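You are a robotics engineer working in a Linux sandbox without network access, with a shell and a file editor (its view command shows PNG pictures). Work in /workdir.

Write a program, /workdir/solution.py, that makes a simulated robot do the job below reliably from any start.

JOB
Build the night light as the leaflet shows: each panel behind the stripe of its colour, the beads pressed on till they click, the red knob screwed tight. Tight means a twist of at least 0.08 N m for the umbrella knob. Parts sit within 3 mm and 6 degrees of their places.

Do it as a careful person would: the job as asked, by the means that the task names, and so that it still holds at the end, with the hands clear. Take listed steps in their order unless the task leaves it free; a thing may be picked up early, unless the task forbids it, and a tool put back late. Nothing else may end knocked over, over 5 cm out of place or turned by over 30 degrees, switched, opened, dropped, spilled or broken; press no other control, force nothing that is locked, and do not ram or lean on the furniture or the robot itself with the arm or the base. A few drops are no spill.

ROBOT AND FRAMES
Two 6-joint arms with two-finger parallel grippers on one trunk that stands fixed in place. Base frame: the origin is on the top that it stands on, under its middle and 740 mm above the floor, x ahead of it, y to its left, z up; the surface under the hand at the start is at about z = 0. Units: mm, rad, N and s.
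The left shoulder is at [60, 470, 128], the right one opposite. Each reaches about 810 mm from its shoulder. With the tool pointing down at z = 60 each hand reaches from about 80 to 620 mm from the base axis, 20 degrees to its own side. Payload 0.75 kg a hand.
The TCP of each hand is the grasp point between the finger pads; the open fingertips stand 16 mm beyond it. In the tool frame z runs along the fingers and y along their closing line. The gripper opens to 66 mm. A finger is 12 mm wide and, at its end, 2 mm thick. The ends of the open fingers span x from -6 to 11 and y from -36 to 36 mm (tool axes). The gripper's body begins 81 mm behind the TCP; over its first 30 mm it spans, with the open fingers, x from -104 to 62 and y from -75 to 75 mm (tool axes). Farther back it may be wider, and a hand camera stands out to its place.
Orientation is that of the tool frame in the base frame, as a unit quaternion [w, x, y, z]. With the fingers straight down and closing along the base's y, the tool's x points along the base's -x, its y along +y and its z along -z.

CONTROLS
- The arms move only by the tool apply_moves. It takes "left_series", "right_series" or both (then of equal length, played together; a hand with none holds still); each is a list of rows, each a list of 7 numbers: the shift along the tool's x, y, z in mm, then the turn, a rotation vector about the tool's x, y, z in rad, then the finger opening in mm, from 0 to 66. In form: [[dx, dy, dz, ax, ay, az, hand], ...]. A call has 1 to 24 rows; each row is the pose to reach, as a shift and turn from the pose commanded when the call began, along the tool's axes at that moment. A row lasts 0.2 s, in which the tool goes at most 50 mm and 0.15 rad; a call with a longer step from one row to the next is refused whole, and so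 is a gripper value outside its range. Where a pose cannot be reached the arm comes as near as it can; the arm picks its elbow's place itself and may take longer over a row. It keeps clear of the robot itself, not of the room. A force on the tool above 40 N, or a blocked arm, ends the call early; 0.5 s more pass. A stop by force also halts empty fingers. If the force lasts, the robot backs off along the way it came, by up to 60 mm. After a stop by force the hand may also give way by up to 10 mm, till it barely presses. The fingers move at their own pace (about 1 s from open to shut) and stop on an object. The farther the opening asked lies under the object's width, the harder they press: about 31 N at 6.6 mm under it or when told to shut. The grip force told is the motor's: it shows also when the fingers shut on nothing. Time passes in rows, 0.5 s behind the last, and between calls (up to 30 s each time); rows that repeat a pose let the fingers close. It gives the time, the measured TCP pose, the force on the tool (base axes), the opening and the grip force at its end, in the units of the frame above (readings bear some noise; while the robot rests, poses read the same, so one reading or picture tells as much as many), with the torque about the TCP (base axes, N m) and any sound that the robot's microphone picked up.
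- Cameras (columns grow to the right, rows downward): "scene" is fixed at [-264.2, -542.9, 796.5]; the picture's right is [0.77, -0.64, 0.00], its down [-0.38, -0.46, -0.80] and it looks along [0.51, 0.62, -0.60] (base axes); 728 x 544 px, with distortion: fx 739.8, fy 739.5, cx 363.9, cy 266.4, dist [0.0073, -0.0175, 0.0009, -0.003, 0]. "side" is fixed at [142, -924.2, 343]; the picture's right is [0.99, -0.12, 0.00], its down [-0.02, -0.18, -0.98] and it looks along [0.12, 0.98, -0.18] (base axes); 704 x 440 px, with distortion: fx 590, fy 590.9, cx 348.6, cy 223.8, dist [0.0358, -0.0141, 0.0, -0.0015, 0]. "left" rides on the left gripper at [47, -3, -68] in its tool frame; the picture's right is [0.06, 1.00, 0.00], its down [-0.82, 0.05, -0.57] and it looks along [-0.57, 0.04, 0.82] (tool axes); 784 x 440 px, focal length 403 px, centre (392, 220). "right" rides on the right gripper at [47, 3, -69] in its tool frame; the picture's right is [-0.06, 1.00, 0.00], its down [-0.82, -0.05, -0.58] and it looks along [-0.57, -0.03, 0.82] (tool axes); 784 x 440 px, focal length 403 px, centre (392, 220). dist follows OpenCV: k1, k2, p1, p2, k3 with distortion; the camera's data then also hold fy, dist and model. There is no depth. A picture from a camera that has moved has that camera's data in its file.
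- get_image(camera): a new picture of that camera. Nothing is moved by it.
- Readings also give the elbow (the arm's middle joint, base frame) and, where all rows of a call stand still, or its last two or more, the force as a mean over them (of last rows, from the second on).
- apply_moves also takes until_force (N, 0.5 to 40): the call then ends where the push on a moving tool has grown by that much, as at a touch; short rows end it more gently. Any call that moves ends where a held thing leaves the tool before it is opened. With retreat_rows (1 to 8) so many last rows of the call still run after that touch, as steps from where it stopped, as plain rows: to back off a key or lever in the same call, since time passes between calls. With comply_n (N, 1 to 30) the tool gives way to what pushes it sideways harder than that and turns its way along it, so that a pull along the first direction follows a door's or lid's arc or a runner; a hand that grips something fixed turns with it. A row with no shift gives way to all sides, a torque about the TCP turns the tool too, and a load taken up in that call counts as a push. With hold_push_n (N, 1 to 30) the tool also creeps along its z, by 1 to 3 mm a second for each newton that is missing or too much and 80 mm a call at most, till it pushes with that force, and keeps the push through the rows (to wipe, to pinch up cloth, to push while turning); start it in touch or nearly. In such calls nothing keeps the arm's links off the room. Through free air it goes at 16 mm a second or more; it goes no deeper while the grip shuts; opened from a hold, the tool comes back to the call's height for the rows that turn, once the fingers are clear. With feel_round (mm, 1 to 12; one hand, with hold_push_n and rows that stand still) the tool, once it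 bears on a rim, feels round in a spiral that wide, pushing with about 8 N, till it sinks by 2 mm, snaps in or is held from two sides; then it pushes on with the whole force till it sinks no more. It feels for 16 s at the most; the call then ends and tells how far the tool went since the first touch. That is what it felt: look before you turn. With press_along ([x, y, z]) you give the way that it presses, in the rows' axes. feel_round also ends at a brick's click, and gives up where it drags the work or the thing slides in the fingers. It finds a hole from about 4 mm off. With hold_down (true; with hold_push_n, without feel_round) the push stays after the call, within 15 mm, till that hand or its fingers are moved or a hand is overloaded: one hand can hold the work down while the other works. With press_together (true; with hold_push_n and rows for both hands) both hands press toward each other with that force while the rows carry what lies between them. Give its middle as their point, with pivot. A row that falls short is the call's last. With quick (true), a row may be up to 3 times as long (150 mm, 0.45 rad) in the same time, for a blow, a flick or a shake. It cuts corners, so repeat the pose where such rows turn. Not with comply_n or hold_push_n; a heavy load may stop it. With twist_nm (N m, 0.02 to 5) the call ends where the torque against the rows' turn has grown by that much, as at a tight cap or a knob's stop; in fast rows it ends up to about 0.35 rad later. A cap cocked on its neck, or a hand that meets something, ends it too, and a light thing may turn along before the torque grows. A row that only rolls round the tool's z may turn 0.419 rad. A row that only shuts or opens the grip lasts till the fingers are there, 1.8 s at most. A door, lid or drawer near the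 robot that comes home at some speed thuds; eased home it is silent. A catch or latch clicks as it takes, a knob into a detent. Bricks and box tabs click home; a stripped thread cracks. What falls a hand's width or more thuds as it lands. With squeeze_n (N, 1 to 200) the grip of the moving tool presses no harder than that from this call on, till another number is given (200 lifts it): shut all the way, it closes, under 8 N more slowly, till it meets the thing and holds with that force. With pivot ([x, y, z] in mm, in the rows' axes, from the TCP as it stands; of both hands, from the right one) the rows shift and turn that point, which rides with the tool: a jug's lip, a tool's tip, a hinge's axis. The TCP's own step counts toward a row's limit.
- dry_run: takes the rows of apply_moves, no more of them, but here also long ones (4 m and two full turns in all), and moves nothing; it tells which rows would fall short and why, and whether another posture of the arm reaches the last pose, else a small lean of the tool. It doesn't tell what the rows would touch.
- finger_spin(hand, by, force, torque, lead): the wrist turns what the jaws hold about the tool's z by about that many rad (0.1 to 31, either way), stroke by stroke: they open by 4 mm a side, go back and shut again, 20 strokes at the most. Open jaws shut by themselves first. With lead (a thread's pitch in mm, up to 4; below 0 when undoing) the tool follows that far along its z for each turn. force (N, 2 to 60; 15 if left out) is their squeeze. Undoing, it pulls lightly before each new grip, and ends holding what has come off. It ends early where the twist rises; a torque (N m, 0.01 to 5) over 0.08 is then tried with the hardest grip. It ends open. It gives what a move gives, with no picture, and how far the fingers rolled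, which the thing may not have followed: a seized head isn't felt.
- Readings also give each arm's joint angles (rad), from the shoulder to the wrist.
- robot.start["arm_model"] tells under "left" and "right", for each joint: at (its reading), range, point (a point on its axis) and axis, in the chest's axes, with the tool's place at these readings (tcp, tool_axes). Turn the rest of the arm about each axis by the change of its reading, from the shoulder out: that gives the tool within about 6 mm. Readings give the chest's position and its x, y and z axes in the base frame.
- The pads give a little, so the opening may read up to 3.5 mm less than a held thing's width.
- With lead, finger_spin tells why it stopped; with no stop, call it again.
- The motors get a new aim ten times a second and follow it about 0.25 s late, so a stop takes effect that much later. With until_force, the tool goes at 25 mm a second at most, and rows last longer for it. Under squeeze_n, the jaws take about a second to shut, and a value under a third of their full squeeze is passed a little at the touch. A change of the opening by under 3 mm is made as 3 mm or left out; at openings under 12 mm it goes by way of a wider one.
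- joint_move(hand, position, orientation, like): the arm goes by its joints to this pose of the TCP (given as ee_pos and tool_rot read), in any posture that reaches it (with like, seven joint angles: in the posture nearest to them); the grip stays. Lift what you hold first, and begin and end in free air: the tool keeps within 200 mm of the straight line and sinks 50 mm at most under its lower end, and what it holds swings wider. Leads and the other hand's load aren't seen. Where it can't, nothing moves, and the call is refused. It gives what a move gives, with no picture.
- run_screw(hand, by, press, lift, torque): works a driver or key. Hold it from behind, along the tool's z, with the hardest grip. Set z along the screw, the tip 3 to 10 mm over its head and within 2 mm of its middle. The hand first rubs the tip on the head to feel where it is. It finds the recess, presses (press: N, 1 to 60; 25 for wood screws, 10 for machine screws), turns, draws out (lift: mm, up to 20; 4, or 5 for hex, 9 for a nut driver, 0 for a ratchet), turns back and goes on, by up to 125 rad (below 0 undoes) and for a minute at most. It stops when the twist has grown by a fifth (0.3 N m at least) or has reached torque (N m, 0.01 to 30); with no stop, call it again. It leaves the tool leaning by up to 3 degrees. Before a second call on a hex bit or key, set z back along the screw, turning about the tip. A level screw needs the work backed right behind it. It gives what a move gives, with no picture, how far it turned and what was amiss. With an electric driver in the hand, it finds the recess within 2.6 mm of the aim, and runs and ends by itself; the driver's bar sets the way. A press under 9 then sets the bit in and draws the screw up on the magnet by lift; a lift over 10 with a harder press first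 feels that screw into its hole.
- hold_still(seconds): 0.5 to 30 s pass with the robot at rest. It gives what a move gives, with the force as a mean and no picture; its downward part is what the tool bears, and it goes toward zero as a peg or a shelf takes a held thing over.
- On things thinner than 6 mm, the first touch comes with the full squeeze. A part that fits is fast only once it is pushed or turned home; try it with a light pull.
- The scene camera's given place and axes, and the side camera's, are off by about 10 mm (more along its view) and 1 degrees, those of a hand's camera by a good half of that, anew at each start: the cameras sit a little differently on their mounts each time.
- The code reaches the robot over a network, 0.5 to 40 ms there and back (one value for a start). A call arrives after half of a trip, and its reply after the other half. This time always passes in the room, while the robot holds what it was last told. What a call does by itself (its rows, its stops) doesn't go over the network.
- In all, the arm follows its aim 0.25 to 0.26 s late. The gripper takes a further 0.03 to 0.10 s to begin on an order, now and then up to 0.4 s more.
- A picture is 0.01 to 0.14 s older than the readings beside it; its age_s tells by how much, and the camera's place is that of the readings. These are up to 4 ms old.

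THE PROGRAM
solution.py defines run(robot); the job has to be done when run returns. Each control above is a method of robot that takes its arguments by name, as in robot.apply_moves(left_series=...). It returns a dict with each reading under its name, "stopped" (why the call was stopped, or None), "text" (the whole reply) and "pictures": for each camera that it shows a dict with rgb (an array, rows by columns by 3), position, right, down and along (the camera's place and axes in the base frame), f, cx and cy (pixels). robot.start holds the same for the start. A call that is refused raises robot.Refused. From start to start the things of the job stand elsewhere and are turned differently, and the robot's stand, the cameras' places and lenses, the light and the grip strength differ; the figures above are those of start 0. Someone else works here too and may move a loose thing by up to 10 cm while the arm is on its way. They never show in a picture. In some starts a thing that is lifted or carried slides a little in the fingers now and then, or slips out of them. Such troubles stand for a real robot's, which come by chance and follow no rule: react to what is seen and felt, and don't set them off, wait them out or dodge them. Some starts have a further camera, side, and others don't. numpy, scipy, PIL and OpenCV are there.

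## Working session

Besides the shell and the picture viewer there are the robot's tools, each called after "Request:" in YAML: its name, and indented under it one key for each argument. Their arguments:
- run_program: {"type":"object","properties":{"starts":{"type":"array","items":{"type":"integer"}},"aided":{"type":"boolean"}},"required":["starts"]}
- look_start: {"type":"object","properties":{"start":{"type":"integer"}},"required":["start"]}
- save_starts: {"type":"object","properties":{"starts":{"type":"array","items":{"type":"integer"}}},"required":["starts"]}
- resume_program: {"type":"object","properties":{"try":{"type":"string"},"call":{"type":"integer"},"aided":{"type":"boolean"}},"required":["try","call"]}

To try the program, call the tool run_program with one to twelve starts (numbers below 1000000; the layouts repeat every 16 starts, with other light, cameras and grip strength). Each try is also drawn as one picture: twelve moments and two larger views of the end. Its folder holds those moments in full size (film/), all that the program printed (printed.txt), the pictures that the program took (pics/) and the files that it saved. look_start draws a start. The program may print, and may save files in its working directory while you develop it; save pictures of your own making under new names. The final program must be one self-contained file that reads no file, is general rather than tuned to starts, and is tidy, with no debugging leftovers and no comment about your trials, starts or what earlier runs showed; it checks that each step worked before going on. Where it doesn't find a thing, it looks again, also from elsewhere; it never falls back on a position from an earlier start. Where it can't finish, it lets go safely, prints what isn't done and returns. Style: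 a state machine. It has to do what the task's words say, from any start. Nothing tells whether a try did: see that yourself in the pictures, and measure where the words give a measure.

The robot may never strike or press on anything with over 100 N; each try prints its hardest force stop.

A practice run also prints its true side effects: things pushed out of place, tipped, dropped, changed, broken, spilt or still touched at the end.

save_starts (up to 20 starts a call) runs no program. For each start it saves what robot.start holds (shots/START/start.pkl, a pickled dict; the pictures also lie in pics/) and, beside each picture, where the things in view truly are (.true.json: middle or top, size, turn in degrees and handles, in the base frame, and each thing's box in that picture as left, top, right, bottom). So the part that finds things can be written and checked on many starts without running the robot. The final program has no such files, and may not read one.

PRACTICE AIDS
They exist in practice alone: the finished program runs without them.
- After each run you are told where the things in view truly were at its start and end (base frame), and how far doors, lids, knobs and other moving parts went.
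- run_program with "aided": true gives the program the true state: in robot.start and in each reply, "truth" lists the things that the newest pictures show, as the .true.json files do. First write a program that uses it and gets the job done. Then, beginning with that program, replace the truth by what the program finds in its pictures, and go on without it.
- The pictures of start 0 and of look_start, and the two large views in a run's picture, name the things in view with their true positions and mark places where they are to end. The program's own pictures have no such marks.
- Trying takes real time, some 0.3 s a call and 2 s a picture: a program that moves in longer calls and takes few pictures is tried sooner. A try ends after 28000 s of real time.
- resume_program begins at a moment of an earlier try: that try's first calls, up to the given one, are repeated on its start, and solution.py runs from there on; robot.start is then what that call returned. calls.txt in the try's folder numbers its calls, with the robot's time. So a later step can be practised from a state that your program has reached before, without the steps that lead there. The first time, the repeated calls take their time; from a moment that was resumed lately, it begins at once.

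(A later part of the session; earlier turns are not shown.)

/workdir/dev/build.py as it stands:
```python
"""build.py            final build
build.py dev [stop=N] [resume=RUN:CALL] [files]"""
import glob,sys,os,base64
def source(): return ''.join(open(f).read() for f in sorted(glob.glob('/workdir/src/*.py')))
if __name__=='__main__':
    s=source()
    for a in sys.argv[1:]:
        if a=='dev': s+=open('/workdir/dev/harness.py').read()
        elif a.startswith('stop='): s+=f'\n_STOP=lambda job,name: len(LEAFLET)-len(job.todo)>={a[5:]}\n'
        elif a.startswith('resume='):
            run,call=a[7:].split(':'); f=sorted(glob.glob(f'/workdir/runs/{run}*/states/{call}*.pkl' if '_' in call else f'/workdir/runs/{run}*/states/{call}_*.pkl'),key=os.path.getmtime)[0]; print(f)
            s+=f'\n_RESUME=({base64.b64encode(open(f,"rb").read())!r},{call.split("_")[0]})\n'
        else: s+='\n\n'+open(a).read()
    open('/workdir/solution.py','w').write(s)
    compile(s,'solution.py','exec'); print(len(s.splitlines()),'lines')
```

```bash
cd /workdir; cat src/30_vision* src/35_colour* src/37_finder*
```

```text
# ------------------------------------------------------------------ vision

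def camera_pose(picture):
    axes = np.array([picture['right'], picture['down'], picture['along']], float).T
    u, _, v = np.linalg.svd(axes)
    return pose(picture['position'], u @ v)


class View:
    """A picture, where it was taken from, and the bodies of the hand that were in front."""

    def __init__(self, picture, camera=None, hand=None, blockers=()):
        self.image = cv2.GaussianBlur(np.asarray(picture['rgb'], np.float32), (0, 0), 0.6)
        self.size = np.array(self.image.shape[1::-1])
        self.focal = picture['f']
        self.centre = np.array([picture['cx'], picture['cy']]) - 0.5
        self.told = camera_pose(picture)
        self.camera = self.told if camera is None else camera
        self.hand, self.blockers = hand, list(blockers)
        self.usable = np.ones(self.image.shape[:2], bool)

    def seen_from(self, frame):
        """The same picture with its poses given in another frame."""
        view, back = copy.copy(self), inv(frame)
        view.camera, view.hand = back @ self.camera, back @ self.hand
        view.blockers = [Body(shape, back @ place) for shape, place in self.blockers]
        return view

    def pixels(self, local):
        return local[..., :2] / np.maximum(local[..., 2:], 1e-3) * self.focal + self.centre

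    def project(self, points):
        return self.pixels(carry(inv(self.camera), points))

    def on_level(self, pixels, z):
        """Where the rays through these pixels meet the level z."""
        flat = (np.asarray(pixels, float) - self.centre) / self.focal
        rays = np.concatenate([flat, np.ones_like(flat[..., :1])], -1) @ self.camera[:3, :3].T
        return self.camera[:3, 3] + rays * (z - self.camera[2, 3]) / rays[..., 2:]

    def inside(self, pixels, margin=3):
        return ((pixels > margin) & (pixels < self.size - 1 - margin)).all(-1)

    def sees(self, points, others=()):
        """Which points are in the picture and not behind the hand or the other bodies."""
        pixels = self.project(points)
        seen = self.inside(pixels)
        seen[seen] = self.usable[tuple(pixels[seen].round().astype(int).T[::-1])]
        for shape, frame in [*self.blockers, *others]:
            back = inv(frame)
            seen[seen] = ~shape.hides(carry(back, self.camera[:3, 3]), carry(back, points[seen]), 0.6)
        return seen

    @staticmethod
    def sample(image, pixels, how=cv2.INTER_LINEAR):
        pixels = np.asarray(pixels, np.float32)
        return cv2.remap(image, pixels[..., 0], pixels[..., 1], how, borderMode=cv2.BORDER_REPLICATE)

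    def colours(self):
        """Masks of the parts' colours, and as 'clear' of what the hand does not hide."""
        width, height = self.size
        flat = (grid(np.arange(2, height, 4), np.arange(2, width, 4))[:, ::-1] - self.centre) / self.focal
        clear = self.sees(carry(self.camera, np.c_[flat, np.ones(len(flat))] * 300))
        clear = cv2.resize(clear.reshape(height // 4, -1).astype(np.uint8), (width, height))
        masks = {**colour_masks(self), 'clear': 1}
        return {name: (mask * clear).astype(np.uint8) * 255 for name, mask in masks.items()}


Edges = collections.namedtuple('Edges', 'points normals tones')
Fit = collections.namedtuple('Fit', 'pose share count information')


def visible_edges(view, shape, frame, others=()):
    """The edge samples that should show, with their normals in the picture, pointing in."""
    to_camera = inv(view.camera) @ frame
    eye = inv(to_camera)[:3, 3]
    rows = shape.edges
    sight = unit(eye - rows[:, :3])
    one, two = (sight * rows[:, 6:9]).sum(1), (sight * rows[:, 9:12]).sum(1)
    outline = (one > 0) != (two > 0)
    wanted = outline | ((np.minimum(one, two) > 0.08) & (rows[:, 18] != Shape.SMOOTH))
    wanted &= norm(np.cross(sight, rows[:, 3:6])) > 0.15
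    rows, outline = rows[wanted], outline[wanted]
    shown = view.sees(carry(frame, rows[:, :3]), others) & ~shape.hides(eye, rows[:, :3], -0.03)
    rows, outline = rows[shown], outline[shown]
    pixels = view.pixels(carry(to_camera, rows[:, :3]))
    along = unit(view.pixels(carry(to_camera, rows[:, :3] + 0.1 * rows[:, 3:6])) - pixels)
    outward = view.pixels(carry(to_camera, rows[:, :3] + 0.1 * rows[:, 12:15])) - pixels
    normals = along[:, ::-1] * [-1, 1]
    normals[(normals * outward).sum(1) > 0] *= -1
    toned = outline | (rows[:, 18] == Shape.MARK)
    return Edges(rows[:, :3], normals, rows[:, 15:18] * toned[:, None])


def contrast(outer, inner, tones):
    """How strong each edge is for its brightness; zero where the colour changes the wrong way."""
    change = np.log((np.maximum(inner, 0) + 20) / (np.maximum(outer, 0) + 20))
    return norm(change) * ((change * tones).sum(-1) >= 0.15 * norm(change) * norm(tones))


def match_edges(view, edges, to_camera, reach):
    """For each sample the place of the best edge within reach pixels, and whether one is."""
    pixels = view.pixels(carry(to_camera, edges.points))
    steps = span(reach + 1.5, 0.5)
    line = pixels[:, None] + steps[:, None] * edges.normals[:, None]
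    along = (edges.normals[:, ::-1] * [-1, 1])[:, None]
    colours = sum(view.sample(view.image, line + k * along, cv2.INTER_CUBIC) for k in (-1, 0, 1)) / 3
    strength = norm(colours[:, 4:] - colours[:, :-4])
    before, peak, after = strength[:, :-2], strength[:, 1:-1], strength[:, 2:]
    steps = steps[3:-3]
    clear = contrast(colours[:, 1:-5], colours[:, 5:-1], edges.tones[:, None])
    clear *= (peak >= after) & (peak > before) & (peak > 5) & (clear > 0.05)
    worth = np.sqrt(clear) * np.exp(-0.75 * (steps / reach) ** 2)
    best = np.arange(len(worth)), worth.argmax(1)
    bend = before[best] - 2 * peak[best] + after[best] - 1e-9
    offset = steps[best[1]] + 0.5 * np.clip(0.5 * (before[best] - after[best]) / bend, -1, 1)
    return pixels + offset[:, None] * edges.normals, worth[best] > 0


def misfit(view, to_camera, points, normals, targets):
    """The samples' distances from their edges, and how a twist of the thing changes them."""
    local = carry(to_camera, points)
    errors = ((targets - view.pixels(local)) * normals).sum(1)
    slope = np.c_[normals, -(normals * local[:, :2]).sum(1) / local[:, 2]] * view.focal / local[:, 2:]
    slope = slope @ to_camera[:3, :3]
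    return errors, np.c_[slope, np.cross(points, slope)]


def fit(views, shape, start, spread, others=(), reaches=(4, 2.5, 1.5, 1.5), about=None):
    """Move a shape from start till its edges lie on those of the pictures.

    spread says how far it may be off (mm, rad) along and about the axes of the frame about,
    which are its own unless given.
    """
    scale = (np.eye(6) if about is None else adjoint(inv(about) @ start)) / np.maximum(spread, 1e-4)[:, None]
    stiffness = scale.T @ scale
    frame = start
    for reach in reaches:
        found, count = [], 0
        for view in views:
            edges = visible_edges(view, shape, frame, others)
            count += len(edges.points)
            if len(edges.points):
                targets, hit = match_edges(view, edges, inv(view.camera) @ frame, reach)
                found.append((view, edges.points[hit], edges.normals[hit], targets[hit]))
        if not found:
            return Fit(start, 0.0, 0, stiffness)
        for _ in range(3):
            parts = [misfit(view, inv(view.camera) @ frame, *rest) for view, *rest in found]
            errors, slopes = (np.concatenate(column) for column in zip(*parts))
            weights = 1.5 / (1 + (errors / max(0.7, reach / 2)) ** 2) ** 2
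            information = slopes.T @ (slopes * weights[:, None]) + stiffness
            pull = slopes.T @ (weights * errors) - stiffness @ untwist(inv(start) @ frame)
            frame = frame @ twist(np.linalg.solve(information, pull))
    return Fit(frame, (np.abs(errors) < 0.8).sum() / count, count, information)


def search(views, shape, start, twists, blur, others=(), about=None, faint=0.25):
    """Of the poses that the twists lead to, the one whose edges the pictures bear out best."""
    about = start if about is None else about
    turns = Rotation.from_rotvec(twists[:, 3:]).as_matrix()
    worth, shown = np.zeros(len(twists)), np.full(len(twists), 10.0)
    for view in views:
        edges = visible_edges(view, shape, start, others)
        some = slice(None, None, len(edges.points) // 250 + 1)
        points, normals, tones = (column[some] for column in edges)
        if not len(points):
            continue
        soft = np.log(cv2.GaussianBlur(view.image, (0, 0), blur) + 20)
        to_camera, points = inv(view.camera) @ about, carry(inv(about) @ start, points)
        for first in range(0, len(twists), 2000):
            lot = slice(first, first + 2000)
            moved = points @ turns[lot].transpose(0, 2, 1) + twists[lot, None, :3]
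            pixels = view.pixels(carry(to_camera, moved)).astype(np.float32)
            step = (normals * blur).astype(np.float32)
            change = view.sample(soft, pixels + step) - view.sample(soft, pixels - step)
            strength = np.sqrt(np.einsum('ijk,ijk->ij', change, change))
            inside = view.inside(pixels)
            strength *= (np.einsum('ijk,jk->ij', change, tones) >= 0.15 * strength * norm(tones)) & inside
            worth[lot] += (strength / (strength + faint)).sum(1)
            shown[lot] += inside.sum(1)
    worth = worth / shown - 1e-6 * norm(twists)
    return about @ twist(twists[worth.argmax()]) @ inv(about) @ start


def twist_grid(**reaches):
    """Twists on a grid; x, y, z shift and rx, ry, rz turn, each given as (reach, step)."""
    return grid(*[span(*reaches.get(name, (0, 1))) for name in ('x', 'y', 'z', 'rx', 'ry', 'rz')])


# ------------------------------------------------------------ finding things

# Each colour's hue and hue tolerance (degrees) and its range of saturation.
HUES = {'wood': (33, 11, 0.16, 0.68), 'timber': (31, 10, 0.33, 0.8), 'flame': (44, 12, 0.14, 0.6),
        'yellow': (50, 12, 0.58, 1), 'green': (108, 32, 0.33, 1), 'teal': (174, 16, 0.4, 1), 'blue': (218, 20, 0.42, 1),
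        'pink': (335, 16, 0.2, 0.8), 'red': (0, 10, 0.48, 1), 'pale': (0, 181, -1, 0.14)}


def colour_masks(view):
    """Which pixels have which colour, judged against the grey of the table."""
    some = view.image[::6, ::6].reshape(-1, 3)
    plain = some[(some.max(1) > 60) & (np.ptp(some, axis=1) < 0.25 * some.max(1))]
    grey = np.median(plain, 0) if len(plain) > 50 else np.full(3, 150.0)
    hue, saturation, value = cv2.split(cv2.cvtColor((view.image / grey).astype(np.float32), cv2.COLOR_RGB2HSV))
    masks = {name: (np.abs(wrap(hue - centre, 360)) < width) & (low < saturation) & (saturation <= high)
             & (value > 0.14) for name, (centre, width, low, high) in HUES.items()}
    masks['wood'] &= value > 0.55
    masks['timber'] &= value > 0.3
    masks['pale'] &= value > 0.85
    return masks


def mask_dark_fingers(view):
    """Before the camera's seat is known, the fingers are told by their colour."""
    dark = (view.image.max(2) < 55) & (np.ptp(view.image, axis=2) < 13)
    square = np.ones((9, 9), np.uint8)
    view.usable = cv2.dilate(cv2.morphologyEx(dark.astype(np.uint8), cv2.MORPH_OPEN, square), square) == 0
    view.blockers = []
    return view


def spot_plate(view):
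    """A rough pose of the base from the colours of its stripes."""
    masks = colour_masks(view)
    spots = dict(zip(STRIPES, four_times(grid([53], span(24, 8), [0]))))
    spots['wood'] = np.vstack(four_times(grid([32], [-20, 0, 20], [0])))
    wood = np.argwhere(masks['wood'][::3, ::3])[:, ::-1] * 3
    places = np.unique((view.on_level(wood, PLATE_TOP) / 5).round(), axis=0) * 5
    places = places[norm(places - view.camera[:3, 3]) < 600]
    if not len(places):
        return np.eye(4)
    yaws = np.arange(48) * np.pi / 24
    worth = np.zeros((len(yaws), len(places)))
    for name, points in spots.items():
        mask = cv2.GaussianBlur(cv2.dilate(masks[name].astype(np.float32), np.ones((7, 7))), (0, 0), 2)
        for row, yaw in zip(worth, yaws):
            row += view.sample(mask, view.project(places[:, None] + points @ rot(Z * yaw).T)).mean(1) / len(spots)
    turn, place = np.unravel_index(worth.argmax(), worth.shape)
    return upright((*places[place, :2], PLATE_TOP), yaws[turn])


def sight_plate(view, guess, reach):
    """Fit the base in one picture whose camera pose is only roughly known."""
    start = search([view], PLATE, guess, twist_grid(x=(reach, 1.5), y=(reach, 1.5)), 3)
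    return fit([view], PLATE, start, np.r_[30, 30, 30, 0.1, 0.1, 0.1], reaches=(12, 8, 5, 3, 2, 1.5))


def vote(views, signs, places, yaw=0.0):
    """For each place, how well the pictures that show it agree with a kind's colours."""
    votes, voters = np.zeros(len(places)), np.full(len(places), 0.3)
    for view, first in itertools.product(views, range(0, len(places), 20000)):
        lot = slice(first, first + 20000)
        worth, shown = 1.0, True
        for points, colour, wanted in signs:
            pixels = view.project(places[lot, None] + points @ rot(Z * yaw).T)
            clear = view.sample(view.colours['clear'], pixels).mean(1)
            share = view.sample(view.colours[colour], pixels).mean(1) / (clear + 1)
            worth = worth * (share if wanted else 1 - share)
            shown = shown & (clear > 128) if wanted else shown
        votes[lot] += worth * shown
        voters[lot] += shown
    return votes / voters


def candidates(views, kind, places):
    """Rough poses at which the pictures show a kind's colours, the likeliest first."""
    places = np.c_[places, np.full(len(places), kind.rest)]
    points, colour, _ = kind.signs[0]
    places = places[vote(views, [(ring(4, points[:, 2].mean(), 3), colour, True)], places) > 0.08]
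    if not len(places):
        return
    yaws = np.arange(0, kind.period - 0.01, 10 * DEG) if kind.radius > 30 else [0.0]
    worth = np.array([vote(views, kind.signs, places, yaw) for yaw in yaws])
    while worth.max() > 0.22:
        turn, place = np.unravel_index(worth.argmax(), worth.shape)
        yield upright(places[place], yaws[turn]), worth.max()
        worth[:, norm(places - places[place]) < max(kind.radius, 15)] = 0


def nearest_views(views, shape, frame, count):
    """The pictures that show a thing best."""
    points = carry(frame, shape.corners[::len(shape.corners) // 20 + 1])
    worth = [view.sees(points).mean() ** 2 / norm(view.camera[:3, 3] - frame[:3, 3]) for view in views]
    return [views[k] for k in np.argsort(worth)[::-1][:count] if worth[k] > 0]


def locate(views, kind, guess, reach, others=(), known=False, rise=0.0):
    """Fit a standing part within reach mm of the guess, and rise mm of its height; its turn may be known or not."""
    views = nearest_views(views, kind.shape, guess, 6)
    if not views:
        return Fit(guess, 0.0, 0, np.zeros((6, 6)))
    pixel = min(norm(view.camera[:3, 3] - guess[:3, 3]) / view.focal for view in views)
    large = kind.radius > 30
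    count = int(kind.period / min(10 * pixel / kind.radius, 15 * DEG) + 0.99)
    turns = [0.0] if known or large or not count else np.arange(count) * kind.period / count
    twists = twist_grid(x=(reach, 1.2), y=(reach, 1.2), z=(rise, 1.2), rz=((0.06 if known else 0.18) * large, 0.03))
    spread = np.r_[3, 3, 1, 0.006, 0.006, 0.15 * bool(kind.period)]
    near, wide = (5, 3, 2, 1.5, 1.5), (10, 6, 3, 2, 1.5, 1.5)
    starts = [(search(views, kind.shape, guess @ pose(turn=Z * turn), twists, max(1.0, 0.8 / pixel), others), near)
              for turn in turns]
    starts += [(guess, near), (guess, wide)] if known else []
    fits = [fit(views, kind.shape, start, spread, others, reaches) for start, reaches in starts]
    return max(fits, key=lambda found: found.share)


def locate_over(view, kind, seat, others):
    """Fit a part that should be in its seat, but may be stuck above it."""
    turn = 0.02 * bool(kind.period)
    seated = fit([view], kind.shape, seat, [1, 1, 0.8, 0.005, 0.005, turn], others, (8, 4, 2.5, 1.5))
    start = search([view], kind.shape, shifted(seat, Z * 7), twist_grid(x=(3, 1), y=(3, 1), z=(9, 1)), 1.5, others)
    free = fit([view], kind.shape, start, [2, 2, 2, 0.03, 0.03, 2 * turn], others, (5, 3, 2, 1.5))
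    return free if free.share > seated.share + 0.1 else seated


def locate_held(view, shape, held, others):
    """Fit a part between the pads, all in the hand's frame: as it was, or swayed, or slid along its axis and turned."""
    axes = pose(PADS[:3, 3], rot(Y * np.arctan2(-held[0, 2], -held[2, 2])))
    options = [(fit([view], shape, held, [0.05, 0.3, 0.05, 0.008, 0.001, 0.008], others, (2.5, 1.5), PADS), 0),
               (fit([view], shape, held, [0.05, 1, 0.15, 0.03, 0.002, 0.03], others, (12, 8, 4, 2.5, 1.5), PADS), 0.04)]
    for slide, turn in ((0, 0), (4, 0.06), (8, 0.16), (14, 0.4)):
        if max(found.share for found, _ in options) < 0.9:
            start = search([view], shape, held, twist_grid(z=(slide, 0.4), ry=(turn, 0.01)), 1.5, others, axes, 0.12)
            found = fit([view], shape, start, [0.3, 1, 0.5, 0.03, 0.02, 0.03], others, (6, 4, 2.5, 1.5), axes)
            change = untwist(inv(axes) @ found.pose @ inv(held) @ axes)
            options.append((found, 0.08 + 0.008 * norm(change[:3]) + 0.4 * abs(change[4])))
    return max(options, key=lambda option: option[0].share - option[1])[0]
```

```bash
cd /workdir; cat src/40_arm* src/45_calib* src/47_motion*
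```

```text
# --------------------------------------------------------------------- arm

JOINTS = [0, 1, 3, 4, 5, 6]


class Chain:
    """The six turning joints of an arm, as the robot describes them."""

    def __init__(self, model, chest):
        self.zero = np.array(model['at'])[JOINTS]
        self.limits = np.array(model['range'])[JOINTS].T
        self.points = carry(chest, np.array(model['point'])[JOINTS])
        self.axes = unit(np.array(model['axis'])[JOINTS]) @ chest[:3, :3].T
        u, _, v = np.linalg.svd(np.array(model['tool_axes']).T)
        self.tool = chest @ pose(model['tcp'], u @ v)

    def links(self, angles):
        """The tool's pose and each joint's point and axis."""
        frame, points, axes = np.eye(4), [], []
        for point, axis, angle in zip(self.points, self.axes, angles - self.zero):
            points.append(carry(frame, point))
            axes.append(frame[:3, :3] @ axis)
            turn = rot(axis * angle)
            frame = frame @ pose(point - turn @ point, turn)
        return frame @ self.tool, np.array(points), np.array(axes)

    def forward(self, angles):
        return self.links(angles)[0]

    def solve(self, goal, angles):
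        """The joint angles for goal, starting from angles; None if there are none nearby."""
        for _ in range(30):
            frame, points, axes = self.links(angles)
            turn = untwist(goal @ inv(frame))[3:]
            error = np.r_[goal[:3, 3] - frame[:3, 3], turn * 200]
            if norm(error) < 0.003:
                return angles
            slopes = np.c_[np.cross(axes, frame[:3, 3] - points), axes * 200].T
            step = np.linalg.solve(slopes.T @ slopes + np.eye(6), slopes.T @ error)
            angles = angles + step * min(1, 0.4 / np.abs(step).max())
        return None

    def torques(self, angles, force):
        """The torque at each joint (N m) that makes the tool push with a force."""
        frame, points, axes = self.links(angles)
        return np.cross(axes, frame[:3, 3] - points) @ force / 1000

    def weight(self, angles):
        """Roughly the torque of the arm's own weight at each joint (N m)."""
        frame, points, axes = self.links(angles)
        ends = [points[1], points[2], points[4], frame[:3, 3]]
        torque = np.zeros(6)
        for k, count in enumerate((2, 4, 6)):
            levers = ((ends[k] + ends[k + 1]) / 2 - points[:count]) / 1000
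            torque[:count] += (axes[:count] * np.cross(levers, -8.6 * Z)).sum(1)
        return torque


class Calibration:
    """What the motors' readings miss: joint offsets, the camera's seat, the table's slope."""

    SPREAD = np.r_[[0.03] * 6, [7.0] * 3, [0.015] * 3, 4.0, 0.012, 0.012, 30.0, 30.0, 0.2]

    def __init__(self, chain, mount):
        self.chain, self.told_mount = chain, mount
        self.fingers = np.eye(4)
        self.take(np.zeros(15))

    def take(self, values):
        self.offsets = values[:6].copy()
        self.mount = self.told_mount @ twist(values[6:12])
        self.world = pose(Z * values[12], (values[13], values[14], 0))

    def hand(self, angles):
        return self.world @ self.chain.forward(angles + self.offsets) @ self.fingers

    def camera(self, angles):
        return self.world @ self.chain.forward(angles + self.offsets) @ self.mount

    def angles(self, hand, near):
        angles = self.chain.solve(inv(self.world) @ hand @ inv(self.fingers), near + self.offsets)
        return None if angles is None else angles - self.offsets

    def solve(self, sightings, plate):
        """Fit everything to sightings of the plate: (joint angles, its Fit in the camera).

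        Returns the plate's pose and each sighting's misfit in standard deviations.
        """
        scales = []
        for _, seen in sightings:
            to_camera = adjoint(seen.pose)
            doubt = to_camera @ np.linalg.inv(seen.information) @ to_camera.T
            doubt += np.diag([0.15] * 3 + [0.0004] * 3) ** 2
            scales.append(np.linalg.cholesky(np.linalg.inv(doubt)).T)

        def plate_at(values):
            return upright((*(plate[:2, 3] + values[15:17]), PLATE_TOP), yaw_of(plate) + values[17])

        def errors(scaled):
            values = scaled * self.SPREAD
            self.take(values)
            back = inv(plate_at(values))
            rows = [scale @ untwist(seen.pose @ back @ self.camera(angles))
                    for (angles, seen), scale in zip(sightings, scales)]
            return np.r_[np.concatenate(rows), scaled]

        scaled = np.zeros(len(self.SPREAD))
        for _ in range(4):
            now = errors(scaled)
            slopes = np.array([(errors(scaled + step) - now) / 0.01 for step in np.eye(len(scaled)) * 0.01])
            scaled -= np.linalg.lstsq(slopes.T, now, rcond=None)[0]
        misfits = errors(scaled)[:-len(scaled)].reshape(-1, 6)
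        return plate_at(scaled * self.SPREAD), np.sqrt((misfits ** 2).mean(1))


class Friction:
    """How far each soft joint trails its command, learned from the moves made so far."""

    def __init__(self):
        usual = [[0, 0, 3, 0], [-2.6, -2, 1.7, 1.75], [-9.2, 0, 7.6, 0.3],
                 [0, -1.2, 3.6, 0.15], [1, -0.7, 4, 0.1], [1, 0, 3.6, 0]]
        self.values = np.array(usual) / 1000
        self.doubt = np.tile(np.diag([1.5, 0.4, 1, 0.2]) ** 2 / 1e6, (6, 1, 1))

    @staticmethod
    def terms(torque, ways):
        return np.c_[np.ones(6), torque, ways, ways * np.abs(torque)]

    def lag(self, torque, ways):
        return (self.terms(torque, ways) * self.values).sum(1)

    def learn(self, torque, ways, lag, moved):
        for joint, terms in enumerate(self.terms(torque, ways)):
            surprise = lag[joint] - terms @ self.values[joint]
            if moved[joint] and abs(surprise) < 0.02:
                pull = self.doubt[joint] @ terms
                gain = pull / (terms @ pull + 0.002 ** 2)
                self.values[joint] += gain * surprise
                self.doubt[joint] += np.diag([0.15, 0, 0.1, 0]) ** 2 / 1e6 - np.outer(gain, pull)


class Trouble(Exception):
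    """A step did not go as it should."""


class Arm:
    """One arm, moved and read in true coordinates."""

    WALL_GAP = 113.0
    GIVE = np.array([2.4, 2.4, 2.4, 12, 12, 12]) / 1000     # of each joint, rad per N m

    def __init__(self, robot, side):
        start = robot.start
        self.robot, self.side = robot, side
        chest = pose(start['chest position'], np.array(start['chest axes']).T)
        self.chain = Chain(start['arm_model'][side], chest)
        self.shoulder = self.chain.points[1]
        self.friction = Friction()
        self.reply = start
        self.mounts = [inv(self.told_pose()) @ camera_pose(start['pictures'][side])]
        self.calibration = Calibration(self.chain, self.mounts[0])
        self.opening = OPEN
        self.command = None
        self.sounds = []
        self.take(start)

    # What the arm tells.

    def reading(self, name):
        return np.array(self.reply[f'{self.side}_{name}'], float)

    def told_pose(self):
        return pose(self.reading('ee_pos'), Rotation.from_quat(np.roll(self.reading('tool_rot'), -1)).as_matrix())

    def take(self, reply):
        """Note the readings of a reply."""
        self.reply = reply
        rough = self.reading('joint angles')[JOINTS]
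        exact = self.chain.solve(self.told_pose(), rough)
        self.angles = rough if exact is None else exact
        self.gap = float(self.reading('finger_gap'))
        self.listen(reply)
        if 'commanded pose is now the measured' in reply['text']:
            self.command = self.told_pose()

    def listen(self, reply):
        self.sounds += re.findall('snap|pop|crack|thud', str(reply.get('heard')))

    @property
    def hand(self):
        return self.calibration.hand(self.angles)

    def angles_at(self, view):
        angles = self.chain.solve(view.told @ inv(self.calibration.told_mount), self.angles)
        return self.angles if angles is None else angles

    def look(self):
        """A picture of the hand's camera, placed where it truly was."""
        reply = self.robot.get_image(camera=self.side)
        self.listen(reply)
        view = View(reply['pictures'][self.side])
        self.mounts.append(inv(self.told_pose()) @ view.told)
        self.angles = self.angles_at(view)
        return self.place_view(view, self.angles)

    def place_view(self, view, angles):
        view.hand = self.calibration.hand(angles)
        view.camera = self.calibration.camera(angles)
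        view.blockers = fingers_at(view.hand, self.gap)
        return view

    # Where the arm can go.

    def polar(self, hand):
        """A hand's pose as seen from the shoulder: radius, bearing, height, tilt and spin."""
        dx, dy = hand[:2, 3] - self.shoulder[:2]
        bearing = np.arctan2(dy, dx)
        turn = rot(-Z * bearing) @ hand[:3, :3] @ hand_pose(0)[:3, :3]
        tilt = unit(np.cross(Z, turn[:, 2])) * lean_of(turn)
        return np.r_[np.hypot(dx, dy), bearing, hand[2, 3], tilt[:2], yaw_of(rot(-tilt) @ turn)]

    def from_polar(self, values):
        radius, bearing, z, roll, pitch, spin = values
        return upright((*self.shoulder[:2], 0), bearing) @ hand_pose((radius, 0, z), spin, (roll, pitch, 0))

    def allows(self, angles):
        """Whether the joints are within their ranges, and the arm is clear of the wall beside it."""
        low, high = self.chain.limits
        swing = angles[0] * np.sign(self.shoulder[1])
        heel = (300 * np.sin(-angles[1]) + 20) * np.sin(swing) + 35 * np.cos(swing)
        return (low + 0.04 < angles).all() and (angles < high - 0.04).all() and angles[2] > 0.5 and heel < self.WALL_GAP

    def posture(self, hand):
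        """The joint angles for a pose, or None if the arm cannot get there."""
        _, bearing, *_, spin = self.polar(hand)
        angles = self.calibration.angles(hand, np.array([-bearing, 0.2, 1.8, 0, 1.1, spin]))
        return angles if angles is not None and self.allows(angles) else None

    def eased(self, hand, leans=(4, -4, 8, -8, 14, -14)):
        """The pose, leant in or out by so many degrees if the arm cannot get there otherwise."""
        options = (self.from_polar(self.polar(hand) + [0, 0, 0, 0, lean * DEG, 0]) for lean in (0, *leans))
        return next((option for option in options if self.posture(option) is not None), hand)

    def backed(self, hand, by):
        return self.eased(hand @ pose(-Z * by))

    def way_to(self, start, goal, stride):
        """Poses from start to goal, a row apart, slower toward the end."""
        first, last = self.polar(start), self.polar(goal)
        change = last - first
        length = norm(change[:3] * [1, max(first[0], last[0]), 1])
        turn = norm(np.r_[change[3:5], max(abs(change[5]), abs(change[5] + change[1]))])
        count = int(np.ceil(max(length / stride, turn / 0.13, 1)))
        stops = np.arange(1, count + 1) / count
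        if length / count > 12 or turn / count > 0.05:
            stops = np.r_[stops[:-1], 1 - 0.3 / count, 1]
        return [self.from_polar(first + stop * (last - first)) for stop in stops]

    # Moving.

    def jump(self, goal):
        """Go by the joints; afterwards the commanded pose is known exactly."""
        angles = self.posture(goal)
        if angles is None:
            raise Trouble('a pose is out of reach')
        ways = np.sign(angles - self.angles)
        command = self.chain.forward(angles + self.friction.lag(self.chain.weight(angles), ways))
        quaternion = np.roll(Rotation.from_matrix(command[:3, :3]).as_quat(), 1)
        reply = self.robot.joint_move(hand=self.side, position=command[:3, 3].tolist(),
                                      orientation=quaternion.tolist(), like=np.insert(angles, 2, 0).tolist())
        self.command = command
        self.take(reply)

    def play(self, commands):
        """Send commanded poses as rows; returns why the call was stopped, if it was."""
        for first in range(0, len(commands), 24):
            lot = commands[first:first + 24]
            rows = [[*untwist(inv(self.command) @ command).tolist(), float(self.opening)] for command in lot]
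            reply = self.robot.apply_moves(**{f'{self.side}_series': rows})
            self.command = lot[-1]
            self.take(reply)
            if reply['stopped']:
                return reply['stopped']
        return None

    def move(self, *goals, stride=36.0, **how):
        starts = [self.hand, *goals]
        return self.follow(*[self.way_to(start, goal, stride) for start, goal in zip(starts, goals)], **how)

    def follow(self, *paths, opening=None, push=0.0):
        """Go along the paths with the joints' sag and friction made up for, bearing down with push N."""
        self.opening = self.opening if opening is None else opening
        commands, angles = [], self.angles
        for path in paths:
            for hand in path:
                ahead = self.calibration.angles(hand, angles)
                if ahead is None:
                    raise Trouble('a move leads out of reach')
                strain = self.GIVE * self.chain.torques(ahead, -Z * push)
                ways = np.clip((ahead + strain - angles) * len(path) / 0.0008, -1, 1)
                lag = self.friction.lag(self.chain.weight(ahead), ways) + strain
                commands += self.rows_to(commands[-1] if commands else self.command, self.chain.forward(ahead + lag))
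                angles = ahead
        before = self.angles
        stopped = self.play(commands)
        if not (stopped or push):
            moved = (self.angles - before) * ways > 0.004
            self.friction.learn(self.chain.weight(angles), ways, angles + lag - self.angles, moved)
        return stopped

    @staticmethod
    def rows_to(start, end):
        step = untwist(inv(start) @ end)
        count = int(max(norm(step[:3]) / 49, norm(step[3:]) / 0.147)) + 1
        return [start @ twist(step * (k + 1) / count) for k in range(count)]

    def grip(self, opening):
        self.opening = opening
        self.play([self.command])

    def spin(self, turns, torque):
        """Turn what stands between the fingers along its thread; tells whether the twist rose to torque."""
        self.take(self.robot.finger_spin(hand=self.side, by=2 * np.pi * turns, force=15, torque=torque,
                                         lead=float(np.copysign(PITCH, turns))))
        self.command, self.opening = self.told_pose(), min(self.gap, OPEN)
        return 'torque asked' in str(self.reply['stopped'])
```

```bash
cd /workdir/dev; cat ed.py; cat S.py; cat seqs.py; cat t50.py
```

```text
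import glob
def sub(f,a,b):
    f=glob.glob(f'/workdir/src/{f}*')[0]; s=open(f).read(); assert s.count(a)==1,(f,a,s.count(a)); open(f,'w').write(s.replace(a,b))
def between(f,a,b,new):
    f=glob.glob(f'/workdir/src/{f}*')[0]; s=open(f).read(); i=s.index(a); j=s.index(b,i+1) if b else len(s); open(f,'w').write(s[:i]+new+s[j:])
import sys; sys.path.insert(0,'/workdir/dev')
import build as _b
open('/tmp/_sol.py','w').write(_b.source())
exec(compile(_b.source(),'/tmp/_sol.py','exec'))
import pickle,glob,json,time
np.set_printoptions(precision=2,suppress=True,linewidth=200)
def qpose(r,side='left'):
    q=r[side+'_tool_rot']; return pose(r[side+'_ee_pos'],Rotation.from_quat([q[1],q[2],q[3],q[0]]).as_matrix())
def overlay(view,bodies,scale=2,crop=None,gamma=.8,others=()):
    im=(255*(np.clip(view.image,0,255)/255.)**gamma).astype('u1')
    x0=y0=0
    if crop is not None:
        x0,y0,x1,y1=[int(v) for v in crop]; p=600; im=cv2.copyMakeBorder(im,p,p,p,p,cv2.BORDER_CONSTANT)[max(y0+p,0):y1+p,max(x0+p,0):x1+p]
    im=cv2.resize(im,None,fx=scale,fy=scale,interpolation=cv2.INTER_CUBIC)
    for sh,fr,*o in bodies:
        e=visible_edges(view,sh,fr,o[0] if o else others)
        if not len(e.points): continue
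        tc=inv(view.camera)@fr; px=view.pixels(carry(tc,e.points)); t,hit=match_edges(view,e,tc,1.5); good=hit&(norm(t-px)<.8)
        for u,g in zip(px,good):
            c=((u-[x0,y0]+.5)*scale-.5); cv2.circle(im,(int(c[0]*16),int(c[1]*16)),16 if scale>2 else 12,(0,255,0) if g else (255,0,255),-1,cv2.LINE_AA,4)
    return im
def crop_at(view,p,half=60):
    u=view.project(np.asarray(p,float)); return (int(u[0])-half,int(u[1])-half,int(u[0])+half,int(u[1])+half)
def sheet(ims,cols,out='/workdir/v/a.png'):
    h=max(i.shape[0] for i in ims); w=max(i.shape[1] for i in ims)
    ims=[cv2.copyMakeBorder(i,0,h-i.shape[0],0,w-i.shape[1],cv2.BORDER_CONSTANT) for i in ims]
    while len(ims)%cols: ims.append(ims[0]*0)
    cv2.imwrite(out,np.vstack([np.hstack(ims[i:i+cols]) for i in range(0,len(ims),cols)])[...,::-1])
def unshave(d,gap=66):
    v=View(dict(rgb=d['rgb'],f=403.4,cx=392,cy=220,position=[0,0,0],right=X,down=Y,along=Z),d['camera'],d['hand'],fingers_at(d['hand'],d.get('gap',gap)))
    v.image=d['rgb'].astype('f4'); return v
PAL=dict(dark=(40,40,40),wood=(200,150,90),yellow=(255,255,0),green=(0,200,0),teal=(0,255,255),blue=(0,0,255),pink=(255,100,220),red=(255,0,0),white=(255,255,255))
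def maskpic(v):
    m=colour_masks(v); im=np.full(v.image.shape,120,'u1')
    for k in PAL: im[m[k]>.5]=PAL[k]
    return im
def rundir(d): return sorted(glob.glob(f'/workdir/runs/{d}*'))[0]
def load_rec(d):
    d=rundir(d); f=open(f'{d}/rec.pkl','rb'); R=[]
    while True:
        try: R.append(pickle.load(f))
        except EOFError: break
    G=[r for n,k,r in R if n=='get_image' and not isinstance(r,tuple)]
    F=sorted([x for x in glob.glob(d+'/pics/*.png') if '/000_' not in x],key=lambda x:int(x.split('/')[-1].split('_')[0]))
    if G and any(p['rgb'] is None for p in G[0]['pictures'].values()):
        for r,x in zip(G,F[-len(G):]):
            for p in r['pictures'].values(): p['file']=x
    return R
def pic_of(r):
    p=list(r['pictures'].values())[0]
    return p if p['rgb'] is not None else {**p,'rgb':cv2.imread(p['file'])[...,::-1].copy()}
KINDS={k.name:k for k in (POST,*PANELS,LIGHT,ROOF,BEAD,KNOB)}
SHARED=[PLATE, JIG, TRUNK, ARM_FOOT] + [x for k in (POST, *PANELS, LIGHT, ROOF, BEAD, KNOB) for x in (k, k.shape, k.rack) if x is not None]
class Run:
    def __init__(s,d):
        s.R=load_rec(d); s.F=pickle.load(open(rundir(d)+'/fits.pkl','rb')); s.n0=int(open(rundir(d)+'/trace.txt').readline().split()[1])
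    def fits(s,n): return [f for f in s.F if f['n']==n]
    def view(s,n):
        F=s.fits(n); p=pic_of(s.R[n-s.n0][2])
        if not F: return View(p)
        f=F[-1]; return View(p,f['camera'],f['hand'],fingers_at(f['hand'],f['gap']))
def shape_of(f): return PLATE if f['name'] in ('plate','other') else KINDS[f['name']].shape
def others_of(f): return [Body(SHARED[i],p) for i,p in f['others']]
def prose(r): return ' | '.join(l for l in r['text'].splitlines() if not l.startswith(('left_', 'right_', 'chest', 'time_s','left joints','right joints')))
class ReplayEnd(BaseException): pass
class Replay:
    class Refused(Exception): pass
    def __init__(s,d,stop=None): s.R=load_rec(d); s.start=s.R[0][2]; s.n=0; s.stop=stop
    def __getattr__(s,name):
        def call(**kw):
            s.n+=1
            if s.n>=len(s.R) or (s.stop and s.n>s.stop): raise ReplayEnd('end')
            n,k,r=s.R[s.n]
            if n!=name: raise ReplayEnd(f'diverged at {s.n}: {n} vs {name}')
            if isinstance(r,tuple): raise s.Refused(r[1])
            if n=='get_image': r={**r,'pictures':{c:pic_of(r) for c in r['pictures']}}
            return r
        return call
from scipy.spatial import cKDTree
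def parfit(make,p,groups,free=None,iters=4):
    """groups: list of [views,pose,spread,others]; fits shape params and poses"""
    p=dict(p); free=free or list(p)
    for it in range(iters):
        sh=make(**p); alts=[make(**{**p,k:p[k]+.05}) for k in free]; n=len(free); H=np.eye(n)*1.; g=np.zeros(n); tot=[]
        for G in groups:
            f=fit(G[0],sh,G[1],G[2],G[3],reaches=(4,2.5,2) if it<2 else (2,1.5)); G[1]=f.pose; A=[];r=[]
            for v in G[0]:
                e=visible_edges(v,sh,f.pose,G[3])
                if not len(e.points): continue
                tc=inv(v.camera)@f.pose; tg,hit=match_edges(v,e,tc,4 if it<2 else 2); P,N,tg=e.points[hit],e.normals[hit],tg[hit]
                if not len(P): continue
                err,Jp=misfit(v,tc,P,N,tg); D=sh.edges[cKDTree(sh.edges[:,:3]).query(P)[1],3:6]; cols=[]
                for a in alts:
                    key=lambda P,D:np.c_[P,3*np.abs(D)]
                    d=a.edges[cKDTree(key(a.edges[:,:3],a.edges[:,3:6])).query(key(P,D))[1],:3]-P; d-=D*(d*D).sum(1)[:,None]; d[norm(d)>.2]=0
                    cols.append((Jp[:,:3]*d).sum(1)/.05)
                A.append(np.c_[np.array(cols).T,Jp]); r.append(err)
            A=np.vstack(A); r=np.concatenate(r); w=1/(1+(r/(1.5 if it<2 else .7))**2)**2; M=A.T@(A*w[:,None]); b=A.T@(w*r); Pi=np.linalg.inv(M[n:,n:]+np.diag(1/np.maximum(G[2],1e-6)**2))
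            H+=M[:n,:n]-M[:n,n:]@Pi@M[n:,:n]; g+=b[:n]-M[:n,n:]@Pi@b[n:]; tot.append(round(f.share,2))
        x=np.linalg.solve(H,g)
        for k,d in zip(free,x): p[k]+=d
    sd=np.sqrt(np.diag(np.linalg.inv(H))); print({k:f'{p[k]:.2f}+-{s:.2f}' for k,s in zip(free,sd)},tot); return p
def truth(st):
    T={}
    for f in glob.glob(f'/workdir/shots/{st%16}/pics/*.true.json'):
        for t in json.load(open(f))['things']: T[(t['name'],tuple(t['centre']))]=t
    return list(T.values())
def load_state(run,name,robot=None):
    """the job as it was at a state of a run"""
    G=globals(); 
    if '_load' not in G:
        src=open('/workdir/dev/harness.py').read(); exec(src[src.index('_SHARED ='):src.index('_FITS = []')].replace('_pk.','pickle.'),G)
    f=sorted(glob.glob(rundir(run)+f'/states/{name}*.pkl'),key=__import__('os').path.getmtime)[0]
    return _load(open(f,'rb').read(),robot)[0]
from S import *
import re,os
def sequences(name,kinds):
    """(job at bring, [(n, state, view, held)]) for each carry"""
    d=rundir(name); T=[l.split() for l in open(d+'/trace.txt') if l.startswith('== ')]; r=None
    for i,t in enumerate(T):
        if t[4]=='bring' and any(k in t[5:] for k in kinds) and T[i+1][4]=='line_up':
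            r=r or Run(name); job=load_state(name,f'{t[1]}_bring'); k=i+1
            while T[k][4] in ('line_up','insert'): k+=1
            out=[]
            for n in range(int(t[1])+1,int(T[k][1])+1+(T[k][4]=='inspect')):
                call,kw,rep=r.R[n-r.n0]
                if isinstance(rep,tuple): continue
                if call!='get_image': job.arm.take(rep); continue
                v=View(pic_of(rep)); job.arm.angles=job.arm.angles_at(v); job.arm.place_view(v,job.arm.angles); v.n=n
                H=[f for f in r.fits(n) if f['name']==job.kind.name and np.allclose(f['hand'],np.eye(4),atol=1e-6)]
                st=[x for x in T if int(x[1])<n][-1][4]
                out.append((n,st,v,H[0]['start'] if H else None))
            yield job,out,T[k][4]
def runs(*pre): return [os.path.basename(d) for p in pre for d in sorted(glob.glob(f'/workdir/runs/{p}*'))]
from seqs import *
def review(self, view, kind, slot, load, mode):
    anchors = self.anchors(kind, slot); beads=[]
    if kind in (BEAD, KNOB):
        frame, level, shape = anchors[0].pose, PLATE_TOP + ROOF.level, ROOF.shape
        if 'b' in mode:
            beads=[p for p in self.parts if p.kind is BEAD and p.slot is not None]
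            at=[carry(inv(frame),p.pose[:3,3]) for p in beads]
            if 'n' in mode: at=[np.sign(a)*42 for a in at]
            shape=joined([Body(ROOF.shape,np.eye(4))]+[Body(BEAD.shape,pose((*a[:2],ROOF_THICKNESS))) for a in at])
    else:
        frame, level = self.plate, PLATE_TOP
        shape = joined([Body(PLATE, np.eye(4))] + [Body(POST.shape, inv(frame) @ post.pose) for post in anchors])
    others = [*self.bodies(*anchors,*beads), *load]
    start0 = upright((*frame[:2, 3], level), yaw_of(frame))
    start = search([view], shape, start0, twist_grid(x=(2.4, 0.6), y=(2.4, 0.6)), 1.5, others)
    sp=[1.5, 1.5, 0.8, 0.004, 0.004, 0.006]
    found = fit([view], shape, start, sp, others, (5, 3, 2, 1.5))
    if 'd' in mode:
        d=fit([view], shape, start0, sp, others, (5, 3, 2, 1.5))
        if found.share<d.share+0.05: found=d
    if found.share < 0.55 or found.count < 30: return found
    change = twist(untwist(found.pose @ inv(frame)))
    self.plate = change @ self.plate
    for part in self.parts:
        if part.slot is not None: part.pose = change @ part.pose
    return found
half=int(sys.argv[1]); kinds=sys.argv[2].split(','); modes=sys.argv[3].split(','); res=[]
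for name in runs(*sys.argv[4:])[half::2]:
    for job,seq,end in sequences(name,kinds):
        row={}
        for mode in modes:
            b=copy.copy(job.bench); b.parts=[copy.copy(p) for p in b.parts]; tr=[]; s0=b.seat(*job.todo[0])[:3,3]
            for n,st,v,held in seq:
                if held is None: continue
                f=review(b,v,*job.todo[0],[Body(job.kind.shape,v.hand@held)],mode); tr.append(np.r_[b.seat(*job.todo[0])[:3,3]-s0,f.share,f.count,v.hand[:3,:3].T@((v.hand@held)[:3,3]-b.seat(*job.todo[0])[:3,3]),st=='insert',v.hand[2,2]])
            row[mode]=np.array(tr)
        res.append((name,seq[0][0],job.kind.name,row))
pickle.dump(res,open(f'/tmp/t50_{half}.pkl','wb'))
```

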